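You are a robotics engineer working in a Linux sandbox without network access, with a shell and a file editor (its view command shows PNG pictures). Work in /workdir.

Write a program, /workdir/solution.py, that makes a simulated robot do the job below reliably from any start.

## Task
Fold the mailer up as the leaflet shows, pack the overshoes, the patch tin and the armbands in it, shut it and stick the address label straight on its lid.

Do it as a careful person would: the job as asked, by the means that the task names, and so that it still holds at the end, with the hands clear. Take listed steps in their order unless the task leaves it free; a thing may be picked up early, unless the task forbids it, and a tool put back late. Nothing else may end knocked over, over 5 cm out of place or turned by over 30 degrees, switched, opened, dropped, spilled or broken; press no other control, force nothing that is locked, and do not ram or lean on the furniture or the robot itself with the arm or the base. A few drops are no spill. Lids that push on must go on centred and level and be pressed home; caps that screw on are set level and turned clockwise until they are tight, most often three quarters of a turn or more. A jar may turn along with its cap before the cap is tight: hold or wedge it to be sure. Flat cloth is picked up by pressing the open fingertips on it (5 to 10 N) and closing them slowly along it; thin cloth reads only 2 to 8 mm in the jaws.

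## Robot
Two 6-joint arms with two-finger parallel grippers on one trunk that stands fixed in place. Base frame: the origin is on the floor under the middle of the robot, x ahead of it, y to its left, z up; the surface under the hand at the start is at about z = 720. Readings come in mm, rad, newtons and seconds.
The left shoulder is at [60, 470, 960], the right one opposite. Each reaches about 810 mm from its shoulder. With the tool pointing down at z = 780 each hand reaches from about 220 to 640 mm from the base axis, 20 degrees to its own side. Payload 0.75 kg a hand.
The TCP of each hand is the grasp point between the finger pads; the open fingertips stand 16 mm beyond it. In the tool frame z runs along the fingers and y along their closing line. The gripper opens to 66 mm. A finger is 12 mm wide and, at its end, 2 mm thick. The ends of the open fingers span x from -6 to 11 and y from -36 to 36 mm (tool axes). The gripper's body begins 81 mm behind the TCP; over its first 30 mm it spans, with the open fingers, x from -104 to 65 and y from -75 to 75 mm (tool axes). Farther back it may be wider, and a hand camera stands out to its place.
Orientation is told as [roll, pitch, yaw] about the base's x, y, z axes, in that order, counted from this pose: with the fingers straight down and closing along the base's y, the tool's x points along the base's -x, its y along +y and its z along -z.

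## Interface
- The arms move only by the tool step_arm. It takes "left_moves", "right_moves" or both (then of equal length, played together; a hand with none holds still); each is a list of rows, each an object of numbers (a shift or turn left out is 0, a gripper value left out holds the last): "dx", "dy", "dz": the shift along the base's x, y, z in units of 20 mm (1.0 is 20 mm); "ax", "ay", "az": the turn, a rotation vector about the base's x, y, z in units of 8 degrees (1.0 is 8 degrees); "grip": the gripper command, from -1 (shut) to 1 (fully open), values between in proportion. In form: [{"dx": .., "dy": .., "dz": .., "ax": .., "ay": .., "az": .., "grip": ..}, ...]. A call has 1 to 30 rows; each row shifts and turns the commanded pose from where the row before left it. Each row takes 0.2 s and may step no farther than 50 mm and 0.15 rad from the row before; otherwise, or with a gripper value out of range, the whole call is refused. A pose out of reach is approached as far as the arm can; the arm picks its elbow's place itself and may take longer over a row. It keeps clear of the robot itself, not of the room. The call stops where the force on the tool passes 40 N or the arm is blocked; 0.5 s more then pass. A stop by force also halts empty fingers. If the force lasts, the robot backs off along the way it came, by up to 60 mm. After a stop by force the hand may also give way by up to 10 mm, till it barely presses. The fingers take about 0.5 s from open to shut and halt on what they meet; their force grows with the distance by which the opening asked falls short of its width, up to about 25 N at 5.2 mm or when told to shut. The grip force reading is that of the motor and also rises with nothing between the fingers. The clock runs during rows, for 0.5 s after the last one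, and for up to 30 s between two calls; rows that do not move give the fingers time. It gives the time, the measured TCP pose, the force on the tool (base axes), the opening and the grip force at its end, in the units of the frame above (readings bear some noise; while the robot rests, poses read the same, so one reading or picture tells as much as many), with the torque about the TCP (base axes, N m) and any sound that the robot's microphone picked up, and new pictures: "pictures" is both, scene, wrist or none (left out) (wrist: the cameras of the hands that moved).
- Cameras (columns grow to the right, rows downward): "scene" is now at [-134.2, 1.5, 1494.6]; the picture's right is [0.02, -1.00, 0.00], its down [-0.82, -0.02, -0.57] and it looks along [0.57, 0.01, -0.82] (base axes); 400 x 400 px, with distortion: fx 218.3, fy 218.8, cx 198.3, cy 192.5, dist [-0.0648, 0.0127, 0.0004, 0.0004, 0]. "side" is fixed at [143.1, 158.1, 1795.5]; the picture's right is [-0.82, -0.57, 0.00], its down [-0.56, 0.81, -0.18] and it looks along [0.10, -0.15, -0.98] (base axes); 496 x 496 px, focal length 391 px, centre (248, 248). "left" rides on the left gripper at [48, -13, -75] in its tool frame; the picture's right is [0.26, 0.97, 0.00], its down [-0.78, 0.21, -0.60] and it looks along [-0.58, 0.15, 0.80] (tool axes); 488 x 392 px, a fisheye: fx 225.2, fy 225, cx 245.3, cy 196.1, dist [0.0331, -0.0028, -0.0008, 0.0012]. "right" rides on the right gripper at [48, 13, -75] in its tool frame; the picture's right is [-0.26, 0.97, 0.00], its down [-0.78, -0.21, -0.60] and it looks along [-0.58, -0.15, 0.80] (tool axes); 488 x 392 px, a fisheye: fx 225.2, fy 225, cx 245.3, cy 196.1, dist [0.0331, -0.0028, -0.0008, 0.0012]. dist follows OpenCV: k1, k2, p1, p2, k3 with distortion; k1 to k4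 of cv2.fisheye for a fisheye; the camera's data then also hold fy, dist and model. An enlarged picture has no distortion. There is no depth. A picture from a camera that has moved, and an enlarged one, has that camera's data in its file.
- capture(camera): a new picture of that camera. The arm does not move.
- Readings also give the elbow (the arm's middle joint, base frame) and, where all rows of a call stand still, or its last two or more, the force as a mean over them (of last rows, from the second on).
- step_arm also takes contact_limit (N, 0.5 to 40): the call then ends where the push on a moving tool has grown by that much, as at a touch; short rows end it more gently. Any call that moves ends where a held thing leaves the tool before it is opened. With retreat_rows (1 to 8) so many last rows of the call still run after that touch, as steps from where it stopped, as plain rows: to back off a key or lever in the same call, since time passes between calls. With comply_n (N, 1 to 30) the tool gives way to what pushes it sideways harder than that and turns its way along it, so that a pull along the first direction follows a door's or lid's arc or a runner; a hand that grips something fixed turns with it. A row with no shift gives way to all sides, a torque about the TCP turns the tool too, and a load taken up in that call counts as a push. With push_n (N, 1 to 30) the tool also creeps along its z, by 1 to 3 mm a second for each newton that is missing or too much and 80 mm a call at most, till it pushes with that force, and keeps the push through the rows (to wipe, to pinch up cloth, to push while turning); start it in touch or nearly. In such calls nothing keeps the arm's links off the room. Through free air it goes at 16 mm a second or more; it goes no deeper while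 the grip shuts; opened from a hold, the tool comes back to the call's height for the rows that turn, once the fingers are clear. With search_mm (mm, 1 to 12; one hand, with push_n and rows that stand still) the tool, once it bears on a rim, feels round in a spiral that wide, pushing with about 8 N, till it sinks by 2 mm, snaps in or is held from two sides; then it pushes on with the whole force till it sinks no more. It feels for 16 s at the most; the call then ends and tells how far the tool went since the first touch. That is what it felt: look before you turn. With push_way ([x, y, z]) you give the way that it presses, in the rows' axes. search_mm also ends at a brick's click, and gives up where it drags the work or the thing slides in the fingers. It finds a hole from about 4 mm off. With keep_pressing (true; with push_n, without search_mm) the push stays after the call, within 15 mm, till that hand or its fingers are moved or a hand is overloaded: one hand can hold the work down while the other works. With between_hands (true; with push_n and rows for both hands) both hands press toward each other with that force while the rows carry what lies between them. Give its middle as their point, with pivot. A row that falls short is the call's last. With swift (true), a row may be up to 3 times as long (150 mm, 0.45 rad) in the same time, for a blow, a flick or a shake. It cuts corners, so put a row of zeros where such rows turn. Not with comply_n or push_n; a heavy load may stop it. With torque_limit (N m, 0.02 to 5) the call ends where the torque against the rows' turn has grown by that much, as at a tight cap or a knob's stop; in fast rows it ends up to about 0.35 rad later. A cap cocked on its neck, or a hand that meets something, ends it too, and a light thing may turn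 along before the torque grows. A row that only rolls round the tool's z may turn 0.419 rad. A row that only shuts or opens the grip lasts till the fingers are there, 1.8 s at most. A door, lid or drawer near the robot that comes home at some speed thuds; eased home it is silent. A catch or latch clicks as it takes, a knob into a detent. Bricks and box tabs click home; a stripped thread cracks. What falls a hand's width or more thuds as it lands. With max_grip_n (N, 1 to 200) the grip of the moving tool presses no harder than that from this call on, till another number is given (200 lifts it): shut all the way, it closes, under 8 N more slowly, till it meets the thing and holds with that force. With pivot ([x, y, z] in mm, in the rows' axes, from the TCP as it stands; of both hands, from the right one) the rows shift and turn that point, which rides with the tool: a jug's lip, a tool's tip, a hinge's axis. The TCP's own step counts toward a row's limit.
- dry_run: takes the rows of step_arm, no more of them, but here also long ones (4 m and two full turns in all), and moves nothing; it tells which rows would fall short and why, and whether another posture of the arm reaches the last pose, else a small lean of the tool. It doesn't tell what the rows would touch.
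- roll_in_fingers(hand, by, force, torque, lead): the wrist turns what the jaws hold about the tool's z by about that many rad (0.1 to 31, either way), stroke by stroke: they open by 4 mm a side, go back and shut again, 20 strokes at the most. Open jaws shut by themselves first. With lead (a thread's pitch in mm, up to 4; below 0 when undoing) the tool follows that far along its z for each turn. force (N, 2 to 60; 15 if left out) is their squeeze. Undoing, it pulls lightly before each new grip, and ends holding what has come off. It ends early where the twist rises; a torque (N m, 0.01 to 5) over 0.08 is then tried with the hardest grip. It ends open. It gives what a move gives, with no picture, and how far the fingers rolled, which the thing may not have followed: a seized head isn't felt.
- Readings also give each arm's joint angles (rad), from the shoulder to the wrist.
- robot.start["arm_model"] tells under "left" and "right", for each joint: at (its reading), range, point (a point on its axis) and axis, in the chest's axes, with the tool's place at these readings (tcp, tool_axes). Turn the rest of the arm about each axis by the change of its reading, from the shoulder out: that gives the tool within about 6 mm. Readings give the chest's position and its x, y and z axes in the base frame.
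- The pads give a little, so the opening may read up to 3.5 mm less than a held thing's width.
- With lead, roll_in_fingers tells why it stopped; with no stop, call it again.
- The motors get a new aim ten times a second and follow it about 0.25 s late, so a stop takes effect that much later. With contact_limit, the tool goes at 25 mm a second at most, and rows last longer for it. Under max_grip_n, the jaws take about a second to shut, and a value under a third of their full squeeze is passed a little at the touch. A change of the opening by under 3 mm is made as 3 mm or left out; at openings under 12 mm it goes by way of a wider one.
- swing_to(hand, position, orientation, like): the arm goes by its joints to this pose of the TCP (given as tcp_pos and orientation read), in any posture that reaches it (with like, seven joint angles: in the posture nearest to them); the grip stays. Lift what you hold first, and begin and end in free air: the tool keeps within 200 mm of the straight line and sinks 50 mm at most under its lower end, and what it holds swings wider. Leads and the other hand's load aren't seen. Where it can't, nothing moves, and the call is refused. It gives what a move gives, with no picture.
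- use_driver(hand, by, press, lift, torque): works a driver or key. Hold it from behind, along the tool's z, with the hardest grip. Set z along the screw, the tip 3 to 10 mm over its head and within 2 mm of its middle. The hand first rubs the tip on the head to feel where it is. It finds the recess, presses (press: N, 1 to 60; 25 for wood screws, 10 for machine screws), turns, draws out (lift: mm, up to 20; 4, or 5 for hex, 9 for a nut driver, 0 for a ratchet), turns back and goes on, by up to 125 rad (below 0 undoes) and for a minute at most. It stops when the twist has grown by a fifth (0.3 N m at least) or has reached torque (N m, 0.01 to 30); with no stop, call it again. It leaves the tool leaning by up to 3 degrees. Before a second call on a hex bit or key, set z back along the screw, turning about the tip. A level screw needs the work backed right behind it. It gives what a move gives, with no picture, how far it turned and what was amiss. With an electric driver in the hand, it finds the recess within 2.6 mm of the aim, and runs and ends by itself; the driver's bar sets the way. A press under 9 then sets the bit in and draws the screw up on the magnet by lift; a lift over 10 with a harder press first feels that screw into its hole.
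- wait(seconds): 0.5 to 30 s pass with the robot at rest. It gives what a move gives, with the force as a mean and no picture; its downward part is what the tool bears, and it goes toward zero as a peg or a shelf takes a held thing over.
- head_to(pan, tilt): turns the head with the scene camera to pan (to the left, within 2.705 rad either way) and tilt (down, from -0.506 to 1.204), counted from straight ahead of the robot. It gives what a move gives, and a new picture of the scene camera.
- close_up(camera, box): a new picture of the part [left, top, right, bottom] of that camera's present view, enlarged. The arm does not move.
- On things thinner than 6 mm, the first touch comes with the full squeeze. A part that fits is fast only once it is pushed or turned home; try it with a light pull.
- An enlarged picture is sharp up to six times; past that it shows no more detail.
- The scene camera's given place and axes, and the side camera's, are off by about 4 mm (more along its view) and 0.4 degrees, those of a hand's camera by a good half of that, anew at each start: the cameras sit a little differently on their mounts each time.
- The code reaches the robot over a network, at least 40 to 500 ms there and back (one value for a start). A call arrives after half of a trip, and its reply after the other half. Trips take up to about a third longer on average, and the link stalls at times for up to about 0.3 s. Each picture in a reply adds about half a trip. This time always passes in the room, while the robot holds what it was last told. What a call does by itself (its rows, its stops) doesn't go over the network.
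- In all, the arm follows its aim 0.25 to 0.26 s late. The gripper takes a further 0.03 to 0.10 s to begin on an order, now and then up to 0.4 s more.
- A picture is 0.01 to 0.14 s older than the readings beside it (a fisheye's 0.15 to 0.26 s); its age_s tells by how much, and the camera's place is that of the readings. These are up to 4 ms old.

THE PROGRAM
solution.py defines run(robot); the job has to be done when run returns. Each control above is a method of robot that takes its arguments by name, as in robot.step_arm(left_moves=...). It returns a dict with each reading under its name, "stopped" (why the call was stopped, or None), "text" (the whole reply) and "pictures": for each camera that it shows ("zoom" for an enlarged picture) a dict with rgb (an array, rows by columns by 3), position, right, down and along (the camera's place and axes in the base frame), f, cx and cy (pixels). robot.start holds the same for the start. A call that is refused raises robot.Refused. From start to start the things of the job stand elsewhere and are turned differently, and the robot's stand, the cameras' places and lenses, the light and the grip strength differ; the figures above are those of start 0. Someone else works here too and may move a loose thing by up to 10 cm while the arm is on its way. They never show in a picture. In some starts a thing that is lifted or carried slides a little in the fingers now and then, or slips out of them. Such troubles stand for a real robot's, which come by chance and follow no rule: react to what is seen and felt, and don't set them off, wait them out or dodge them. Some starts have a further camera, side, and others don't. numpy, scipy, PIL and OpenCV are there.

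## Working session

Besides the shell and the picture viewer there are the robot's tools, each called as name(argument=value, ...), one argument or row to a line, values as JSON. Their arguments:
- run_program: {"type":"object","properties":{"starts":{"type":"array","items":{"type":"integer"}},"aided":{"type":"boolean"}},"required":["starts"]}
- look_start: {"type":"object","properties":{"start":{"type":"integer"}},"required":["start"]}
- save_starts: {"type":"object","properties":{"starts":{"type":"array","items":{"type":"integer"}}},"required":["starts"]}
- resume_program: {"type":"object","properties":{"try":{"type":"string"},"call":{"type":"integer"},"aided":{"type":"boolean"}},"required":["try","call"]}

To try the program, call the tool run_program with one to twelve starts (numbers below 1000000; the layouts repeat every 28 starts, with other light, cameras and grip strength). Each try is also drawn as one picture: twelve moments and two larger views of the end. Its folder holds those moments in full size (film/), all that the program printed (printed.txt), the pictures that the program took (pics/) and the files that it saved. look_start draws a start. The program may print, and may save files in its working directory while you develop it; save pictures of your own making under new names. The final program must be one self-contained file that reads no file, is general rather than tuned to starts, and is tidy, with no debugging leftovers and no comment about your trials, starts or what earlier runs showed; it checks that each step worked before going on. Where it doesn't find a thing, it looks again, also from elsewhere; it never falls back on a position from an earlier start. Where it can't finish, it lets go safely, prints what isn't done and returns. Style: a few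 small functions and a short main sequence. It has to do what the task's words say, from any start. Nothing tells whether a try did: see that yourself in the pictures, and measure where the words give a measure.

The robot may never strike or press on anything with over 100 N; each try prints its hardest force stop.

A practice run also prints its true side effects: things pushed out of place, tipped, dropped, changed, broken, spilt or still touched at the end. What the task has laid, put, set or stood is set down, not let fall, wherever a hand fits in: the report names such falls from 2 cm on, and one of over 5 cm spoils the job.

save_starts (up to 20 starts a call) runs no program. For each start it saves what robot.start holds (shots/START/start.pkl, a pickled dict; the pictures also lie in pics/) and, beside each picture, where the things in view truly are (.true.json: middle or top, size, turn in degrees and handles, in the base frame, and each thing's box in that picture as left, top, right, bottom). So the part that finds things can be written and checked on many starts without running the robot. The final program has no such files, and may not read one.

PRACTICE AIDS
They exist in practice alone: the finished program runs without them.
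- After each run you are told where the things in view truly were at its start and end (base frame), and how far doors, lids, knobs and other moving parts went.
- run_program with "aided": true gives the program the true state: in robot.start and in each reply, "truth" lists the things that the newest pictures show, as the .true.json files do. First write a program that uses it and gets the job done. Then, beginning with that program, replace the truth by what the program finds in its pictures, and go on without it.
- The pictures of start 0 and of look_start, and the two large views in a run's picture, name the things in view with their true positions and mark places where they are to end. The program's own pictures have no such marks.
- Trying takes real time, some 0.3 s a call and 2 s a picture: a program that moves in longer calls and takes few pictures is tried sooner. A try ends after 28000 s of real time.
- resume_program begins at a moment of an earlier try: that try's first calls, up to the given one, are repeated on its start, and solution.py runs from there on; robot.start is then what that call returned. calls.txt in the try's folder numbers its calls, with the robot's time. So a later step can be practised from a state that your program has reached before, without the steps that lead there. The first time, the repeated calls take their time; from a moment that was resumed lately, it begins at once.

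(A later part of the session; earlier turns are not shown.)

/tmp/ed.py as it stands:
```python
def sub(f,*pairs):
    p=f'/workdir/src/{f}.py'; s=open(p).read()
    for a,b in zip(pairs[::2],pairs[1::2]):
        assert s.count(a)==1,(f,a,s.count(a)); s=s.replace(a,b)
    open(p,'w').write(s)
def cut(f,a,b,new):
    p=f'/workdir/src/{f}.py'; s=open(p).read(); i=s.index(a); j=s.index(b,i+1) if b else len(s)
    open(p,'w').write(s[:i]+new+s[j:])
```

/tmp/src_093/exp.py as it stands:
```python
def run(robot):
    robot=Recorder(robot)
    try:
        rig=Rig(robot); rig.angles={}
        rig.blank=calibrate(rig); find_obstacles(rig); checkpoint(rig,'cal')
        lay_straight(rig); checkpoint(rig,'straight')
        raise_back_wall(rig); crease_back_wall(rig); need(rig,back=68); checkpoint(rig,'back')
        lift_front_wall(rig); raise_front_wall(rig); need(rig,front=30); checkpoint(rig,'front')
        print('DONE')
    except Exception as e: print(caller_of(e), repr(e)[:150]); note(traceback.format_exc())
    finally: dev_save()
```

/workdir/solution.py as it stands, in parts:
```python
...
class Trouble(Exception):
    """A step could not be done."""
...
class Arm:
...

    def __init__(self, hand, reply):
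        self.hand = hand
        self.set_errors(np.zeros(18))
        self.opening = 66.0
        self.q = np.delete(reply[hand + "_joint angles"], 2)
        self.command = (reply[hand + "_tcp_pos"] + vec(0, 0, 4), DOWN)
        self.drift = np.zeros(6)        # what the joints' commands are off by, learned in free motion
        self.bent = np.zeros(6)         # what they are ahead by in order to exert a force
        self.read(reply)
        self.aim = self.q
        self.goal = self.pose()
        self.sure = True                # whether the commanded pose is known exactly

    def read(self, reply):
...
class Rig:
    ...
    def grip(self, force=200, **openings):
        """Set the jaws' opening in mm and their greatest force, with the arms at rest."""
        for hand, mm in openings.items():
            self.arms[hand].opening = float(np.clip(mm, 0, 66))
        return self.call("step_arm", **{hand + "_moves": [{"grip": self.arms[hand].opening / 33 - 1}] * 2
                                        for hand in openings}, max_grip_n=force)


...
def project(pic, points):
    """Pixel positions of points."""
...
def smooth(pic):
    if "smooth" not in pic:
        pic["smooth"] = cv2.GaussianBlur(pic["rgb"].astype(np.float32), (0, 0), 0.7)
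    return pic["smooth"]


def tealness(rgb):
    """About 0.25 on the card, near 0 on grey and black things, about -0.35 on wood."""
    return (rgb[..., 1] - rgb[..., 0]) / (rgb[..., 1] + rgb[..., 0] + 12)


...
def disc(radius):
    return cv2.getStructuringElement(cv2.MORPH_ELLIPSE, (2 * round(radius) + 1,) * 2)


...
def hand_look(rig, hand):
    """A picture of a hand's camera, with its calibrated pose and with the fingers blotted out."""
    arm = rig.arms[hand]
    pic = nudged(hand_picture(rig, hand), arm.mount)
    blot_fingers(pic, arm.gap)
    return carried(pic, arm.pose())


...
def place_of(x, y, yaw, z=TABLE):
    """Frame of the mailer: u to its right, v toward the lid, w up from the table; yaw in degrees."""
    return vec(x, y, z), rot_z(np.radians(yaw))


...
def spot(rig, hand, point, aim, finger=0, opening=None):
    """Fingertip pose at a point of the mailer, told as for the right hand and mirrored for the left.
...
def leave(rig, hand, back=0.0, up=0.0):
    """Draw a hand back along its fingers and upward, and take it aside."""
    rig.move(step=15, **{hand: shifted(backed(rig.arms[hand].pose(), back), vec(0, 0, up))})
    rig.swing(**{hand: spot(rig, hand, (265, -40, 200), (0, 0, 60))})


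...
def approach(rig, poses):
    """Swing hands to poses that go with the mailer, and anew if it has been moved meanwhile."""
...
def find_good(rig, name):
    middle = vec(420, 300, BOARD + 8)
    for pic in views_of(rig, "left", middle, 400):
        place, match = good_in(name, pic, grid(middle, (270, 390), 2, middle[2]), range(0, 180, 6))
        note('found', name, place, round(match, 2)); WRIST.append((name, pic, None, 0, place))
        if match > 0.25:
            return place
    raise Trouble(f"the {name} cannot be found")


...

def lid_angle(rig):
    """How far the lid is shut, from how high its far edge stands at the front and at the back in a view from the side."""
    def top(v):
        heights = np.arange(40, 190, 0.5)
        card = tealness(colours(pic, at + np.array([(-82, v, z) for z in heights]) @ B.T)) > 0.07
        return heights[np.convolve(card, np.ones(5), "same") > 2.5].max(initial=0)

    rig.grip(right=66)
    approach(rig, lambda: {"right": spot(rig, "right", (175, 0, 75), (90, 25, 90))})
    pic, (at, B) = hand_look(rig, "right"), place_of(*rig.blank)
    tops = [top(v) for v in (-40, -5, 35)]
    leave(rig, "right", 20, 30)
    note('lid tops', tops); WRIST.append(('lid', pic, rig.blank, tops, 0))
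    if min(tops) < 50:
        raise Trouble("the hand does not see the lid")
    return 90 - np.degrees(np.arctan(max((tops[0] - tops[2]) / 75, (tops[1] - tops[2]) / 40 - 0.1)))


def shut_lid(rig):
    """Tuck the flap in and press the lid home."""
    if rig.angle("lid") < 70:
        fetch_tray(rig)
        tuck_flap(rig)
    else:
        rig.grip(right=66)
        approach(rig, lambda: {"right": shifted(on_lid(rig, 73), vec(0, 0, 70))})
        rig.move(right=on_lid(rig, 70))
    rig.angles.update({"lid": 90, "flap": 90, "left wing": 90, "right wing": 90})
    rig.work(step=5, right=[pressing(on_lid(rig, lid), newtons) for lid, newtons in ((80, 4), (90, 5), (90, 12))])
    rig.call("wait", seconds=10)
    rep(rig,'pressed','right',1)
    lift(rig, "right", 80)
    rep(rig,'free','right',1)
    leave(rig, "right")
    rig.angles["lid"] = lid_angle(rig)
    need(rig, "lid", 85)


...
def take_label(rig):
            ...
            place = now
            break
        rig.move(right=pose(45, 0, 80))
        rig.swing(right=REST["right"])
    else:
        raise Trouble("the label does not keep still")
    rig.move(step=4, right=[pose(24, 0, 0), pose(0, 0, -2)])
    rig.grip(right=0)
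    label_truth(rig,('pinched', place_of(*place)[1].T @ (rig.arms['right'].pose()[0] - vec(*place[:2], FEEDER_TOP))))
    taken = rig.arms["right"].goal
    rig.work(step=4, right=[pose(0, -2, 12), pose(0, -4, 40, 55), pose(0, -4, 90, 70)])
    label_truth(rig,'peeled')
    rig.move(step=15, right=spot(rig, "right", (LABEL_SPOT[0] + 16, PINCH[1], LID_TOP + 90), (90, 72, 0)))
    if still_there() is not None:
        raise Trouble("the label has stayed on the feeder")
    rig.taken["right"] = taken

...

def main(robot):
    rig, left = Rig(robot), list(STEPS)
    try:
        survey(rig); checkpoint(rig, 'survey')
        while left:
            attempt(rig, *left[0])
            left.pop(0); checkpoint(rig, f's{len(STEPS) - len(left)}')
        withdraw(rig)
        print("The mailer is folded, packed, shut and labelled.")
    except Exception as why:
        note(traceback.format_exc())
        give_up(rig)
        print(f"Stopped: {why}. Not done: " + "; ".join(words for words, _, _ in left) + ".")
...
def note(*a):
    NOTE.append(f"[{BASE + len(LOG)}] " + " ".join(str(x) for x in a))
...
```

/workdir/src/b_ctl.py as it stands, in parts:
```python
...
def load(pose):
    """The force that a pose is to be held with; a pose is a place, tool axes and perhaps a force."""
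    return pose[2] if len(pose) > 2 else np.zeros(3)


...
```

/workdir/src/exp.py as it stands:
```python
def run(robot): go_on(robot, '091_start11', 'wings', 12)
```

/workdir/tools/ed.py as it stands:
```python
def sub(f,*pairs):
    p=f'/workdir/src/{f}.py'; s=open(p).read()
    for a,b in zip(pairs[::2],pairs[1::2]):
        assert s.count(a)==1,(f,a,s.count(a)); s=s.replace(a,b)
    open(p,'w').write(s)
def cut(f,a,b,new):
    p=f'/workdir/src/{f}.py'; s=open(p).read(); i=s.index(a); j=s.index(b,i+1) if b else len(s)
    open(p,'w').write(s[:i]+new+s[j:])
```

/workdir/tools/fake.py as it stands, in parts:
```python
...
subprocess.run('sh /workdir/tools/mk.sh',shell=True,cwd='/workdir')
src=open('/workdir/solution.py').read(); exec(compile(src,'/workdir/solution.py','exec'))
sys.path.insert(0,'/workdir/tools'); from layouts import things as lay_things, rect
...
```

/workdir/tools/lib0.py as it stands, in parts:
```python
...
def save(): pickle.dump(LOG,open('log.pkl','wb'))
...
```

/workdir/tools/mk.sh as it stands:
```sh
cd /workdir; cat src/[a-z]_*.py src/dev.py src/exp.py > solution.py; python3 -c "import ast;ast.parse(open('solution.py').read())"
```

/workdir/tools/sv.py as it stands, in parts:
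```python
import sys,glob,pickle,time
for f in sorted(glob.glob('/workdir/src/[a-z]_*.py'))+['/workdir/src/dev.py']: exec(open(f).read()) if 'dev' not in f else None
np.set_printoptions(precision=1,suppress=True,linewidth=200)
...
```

```bash
cd /workdir && sh tools/last.sh 'SEE|^\[[0-9]+\] +$' | cut -c1-170; python3 - <<'EOF'
import pickle,numpy as np
from PIL import Image
L,W=pickle.load(open('/workdir/runs/094_start11/looks.pkl','rb'))
ims=[w[1]['rgb'] for w in W if w[0]=='lid']
Image.fromarray(np.hstack(ims)).resize((int(488*len(ims)*1.3),int(392*1.3))).save('/tmp/m.png')
EOF
```

```text
runs/094_start11
 | Lfrea=90 Linwa=97 Lliwi=88 Louwa=90 Lwato=82 Rliwi=91 Rouwa=90 Rwato=83 @397,13,721,-91
[556] CLEAR approach:1019<tuck_flap:1765 swing {'R leant': -14} | Rbaea=90 Rinwa=97 bawa=89 frwa=90 tufl=69
[558] CLEAR tuck_flap:1766<shut_lid:1798 {'R leant': -13}
[558] CLEAR tuck_flap:1766<shut_lid:1798 {'R leant': -12}
[558] CLEAR tuck_flap:1766<shut_lid:1798 {'R leant': -11}
[559] CLEAR work:288<tuck_flap:1767 {'R leant': -11}
[559] CLEAR work:288<tuck_flap:1767 {'R leant': -10}
[559] CLEAR work:288<tuck_flap:1767 {'R leant': -10}
[559] CLEAR work:288<tuck_flap:1767 {'R leant': -10}
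[559] CLEAR work:288<tuck_flap:1767 {'R leant': -10}
[560] CLEAR work:288<tuck_flap:1770 {'R leant': -9}
[560] CLEAR work:288<tuck_flap:1770 {'R leant': -8}
[560] CLEAR work:288<tuck_flap:1770 {'R leant': -7}
[560] CLEAR work:288<tuck_flap:1770 {'R leant': -6}
[561] TEXT ['stopped in row 5 (right hand): the held thing left the tool; the commanded ']
[562] 10 [2.6 38.3 137.5] [12.3 14.2 5.9] 37.0 | bawa=91 li=10 tufl=127
[564] 25 [3.5 20.6 120.5] [15.3 19.8 4.9] 37.4 | li=20 tufl=137 @387,14,721,-91
[566] 40 [5.5 5.5 107.1] [13.2 19.3 3.3] 37.4 | li=39
[568] 52 [5.5 -4.9 95. ] [8.4 17.6 3. ] 37.4 | Rfrea=90 li=56 tufl=135
[570] 61 [5.5 -9.5 86.8] [9. 16.4 1.1] 37.4 | li=66
[572] 68 [3.8 -9.7 84.6] [5.8 12. 3. ] 37.6 | li=69
[574] opened [2.7 -10.2 89.4] [-8.7 -16.9 3.8] 66.0 | li=63 tufl=106 @385,16,721,-90
[577] pressed [5.5 -19. 62.1] [2.8 2.5 11.5] 66.0 | li=91 tufl=88 @383,14,721,-90
[579] free [5.5 -18.4 141.6] [4.5 7.9 -5.2] 65.8 |  | 
[590] lid tops [np.float64(66.0), np.float64(66.0), np.float64(66.5)]
[590] CHECKPOINT s12 | 
[594] label [411.1 -310.6 -61.1 0. -0. ] 0.85 1.0
[602] label [410.9 -310.7 -61.1 0. -0. ] 0.85 1.0
[605] ('pinched', array([17.4, -33.5, 4.2])) [([412.0, -311.0, 802.0], -61.0, 0, [794.0, 809.0])] 
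[607] peeled [([415.0, -320.0, 876.0], -63.0, 26, [861.0, 891.0])] 
[609] label [340.9 -240.7 -49.1 0. -0. ] -0.06 0.0
[609] CHECKPOINT s13 | 
[615] label [384.9 -7.5 -91.3 -3.2 -23.1] 0.64 0.89
[615] label off [1.7 4. -2. ]
[616] over [([386.0, -9.0, 819.0], -91.0, 24, [805.0, 834.0])] 
[624] free [([385.0, -9.0, 785.0], -90.0, 4, [782.0, 788.0])] 
[627] CHECKPOINT s14 | Lbaea=90
[630] label [380.2 -7.5 -89.6 0. 0. ] 0.85 0.78
[630] label off [1.6 -0.3 -0.2]
[631] row [([385.0, -9.0, 784.0], -90.0, 3, [782.0, 786.0])]  | 
[646] label [380.2 -7.5 -89.7 0. -0. ] 0.85 0.78
[646] label off [1.6 -0.8 -0.2]
[647] row [([385.0, -9.0, 784.0], -90.0, 2, [782.0, 786.0])]  | 
[662] label [380.8 -7.8 -89.7 0. -0. ] 0.85 0.78
[662] label off [1.6 -0.6 -0.1]
[663] row [([386.0, -9.0, 784.0], -90.0, 3, [782.0, 786.0])]  | @384,12,721,-90
[679] done [([386.0, -10.0, 784.0], -90.0, 2, [782.0, 786.0])] 
[679] CHECKPOINT s15 | 
[686] lid tops [np.float64(66.5), np.float64(66.0), np.float64(67.0)]
[686] CHECKPOINT s16 | 
[688] label [381.4 -9.2 -90.1 0. 0. ] 0.85 0.78
[688] label off [1.6 -0.5 -0.2]
[688] CHECKPOINT s17
```

View /tmp/m.png

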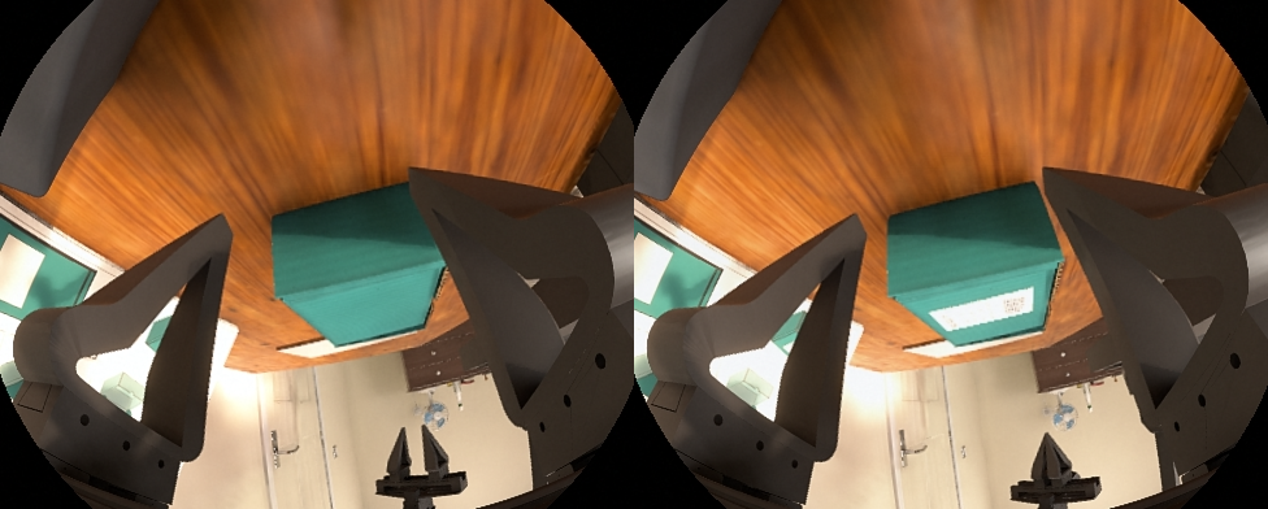

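```bash
cd /workdir && cat > /tmp/e3.py <<'EOF'
exec(open('/workdir/tools/ed.py').read())
cut('i_lid', 'def lid_angle', 'def shut_lid', '''def lid_angle(rig):
    """How far the lid is shut, from how high its far edge stands at the front and at the back in a view from the side."""
    def patch_at(u, v, heights):
        return cv2.remap(patches, np.float32([project(pic, at + np.array([(u, v, z) for z in heights]) @ B.T)]), None, cv2.INTER_NEAREST)[0]

    rig.grip(right=66)
    approach(rig, lambda: {"right": spot(rig, "right", (175, 0, 75), (90, 25, 90))})
    pic, (at, B) = hand_look(rig, "right"), place_of(*rig.blank)
    leave(rig, "right", 20, 30)
    patches = np.float32(cv2.connectedComponents(cv2.morphologyEx(np.uint8(tealness(smooth(pic)) > 0.07), cv2.MORPH_CLOSE, disc(2)))[1])
    heights, mailer = np.arange(40, 190, 0.5), patch_at(94, 0, [30])[0]
    tops = [heights[patch_at(-82, v, heights) == mailer].max(initial=0) for v in (-40, -5, 35)]
    note('lid tops', np.array(tops)); WRIST.append(('lid', pic, rig.blank, tops, 0))
    if mailer == 0 or min(tops) < 50:
        raise Trouble("the hand does not see the lid")
    return 90 - np.degrees(np.arctan(max((tops[0] - tops[2]) / 75, (tops[1] - tops[2]) / 40 - 0.1)))


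''')
EOF
python3 /tmp/e3.py
cat > tools/final.py <<'EOF'
"""build the clean single file: python3 tools/final.py [out]"""
import ast, glob, re, sys
HOOKS = ('note', 'rep', 'seen', 'checkpoint', 'label_truth', 'WRIST.append')
src = "\n\n\n".join(open(f).read().strip("\n") for f in sorted(glob.glob('/workdir/src/[a-z]_*.py'))) + "\n"
head = open('/workdir/src/head.txt').read()
tree = ast.parse(src); lines = src.split("\n")
hits = [n for n in ast.walk(tree) if isinstance(n, ast.Expr) and isinstance(n.value, ast.Call) and ast.unparse(n.value.func) in HOOKS]
for n in sorted(hits, key=lambda n: (-n.lineno, -n.col_offset)):
    assert n.lineno == n.end_lineno
    l = lines[n.lineno - 1]; a, b = l[:n.col_offset], l[n.end_col_offset:]
    assert not b.strip(), l
    lines[n.lineno - 1] = a.rstrip().rstrip(';') if a.strip() else "@@DROP"
out = head + "\n".join(l for l in lines if l != "@@DROP").replace("def main(robot)", "def run(robot)")
tree = ast.parse(out)
import builtins
defined = {n.name for n in ast.walk(tree) if isinstance(n, (ast.FunctionDef, ast.ClassDef))} | {n.id for n in ast.walk(tree) if isinstance(n, ast.Name) and isinstance(n.ctx, ast.Store)} \
    | {n.arg for n in ast.walk(tree) if isinstance(n, ast.arg)} | {(a.asname or a.name) for n in ast.walk(tree) if isinstance(n, (ast.Import, ast.ImportFrom)) for a in n.names} \
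    | {n.name for n in ast.walk(tree) if isinstance(n, ast.ExceptHandler)} | set(dir(builtins))
used = {n.id for n in ast.walk(tree) if isinstance(n, ast.Name) and isinstance(n.ctx, ast.Load)} | {n.attr for n in ast.walk(tree) if isinstance(n, ast.Attribute)}
print('undefined:', {n.id for n in ast.walk(tree) if isinstance(n, ast.Name)} - defined)
print('unused:', sorted(n for n in defined - used - set(dir(builtins)) if n not in ('_', '__init__', 'run', None)))
for f in ast.walk(tree):
    if isinstance(f, ast.FunctionDef):
        st = {n.id for n in ast.walk(f) if isinstance(n, ast.Name) and isinstance(n.ctx, ast.Store)} | {a.arg for a in f.args.args}
        ld = {n.id for n in ast.walk(f) if isinstance(n, ast.Name) and isinstance(n.ctx, ast.Load)}
        if st - ld - {'_', 'self'}: print('  unused local in', f.name, st - ld - {'_', 'self'})
print(len(out.split("\n")), 'lines; longest', max(map(len, out.split("\n"))))
open(sys.argv[1] if len(sys.argv) > 1 else '/workdir/solution.py', 'w').write(out)
EOF
cat > src/head.txt <<'EOF'
"""Fold a roll-end mailer, pack three things in it, shut it and label its lid.

The flat blank serves to calibrate both arms and the cameras. From then on the head's camera follows the mailer's place
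and the angles of its creases; one hand holds the card while the other folds it. Lengths are in mm, forces in newtons.
"""
EOF
python3 tools/final.py /tmp/clean.py; cp src/full.txt src/exp.py; sh tools/mk.sh
python3 - <<'EOF'
import pickle,numpy as np,sys
sys.path.insert(0,'/workdir'); import solution as S, cv2
L,W=pickle.load(open('/workdir/runs/094_start11/looks.pkl','rb'))
for w in W:
    if w[0]=='lid':
        class R: blank=w[2]; grip=lambda *a,**k:0
        S.approach=lambda *a:0; S.leave=lambda *a:0; S.hand_look=lambda *a:w[1]
        print(S.lid_angle(R()), S.NOTE[-1])
EOF
```

```text
undefined: set()
unused: []
  unused local in dark_to_light {'far'}
  unused local in light_to_dark {'deep'}
1976 lines; longest 145
90.76389846093 [0] lid tops [65.5 67.  66.5]
89.23610153907 [0] lid tops [67.5 66.  66.5]
```

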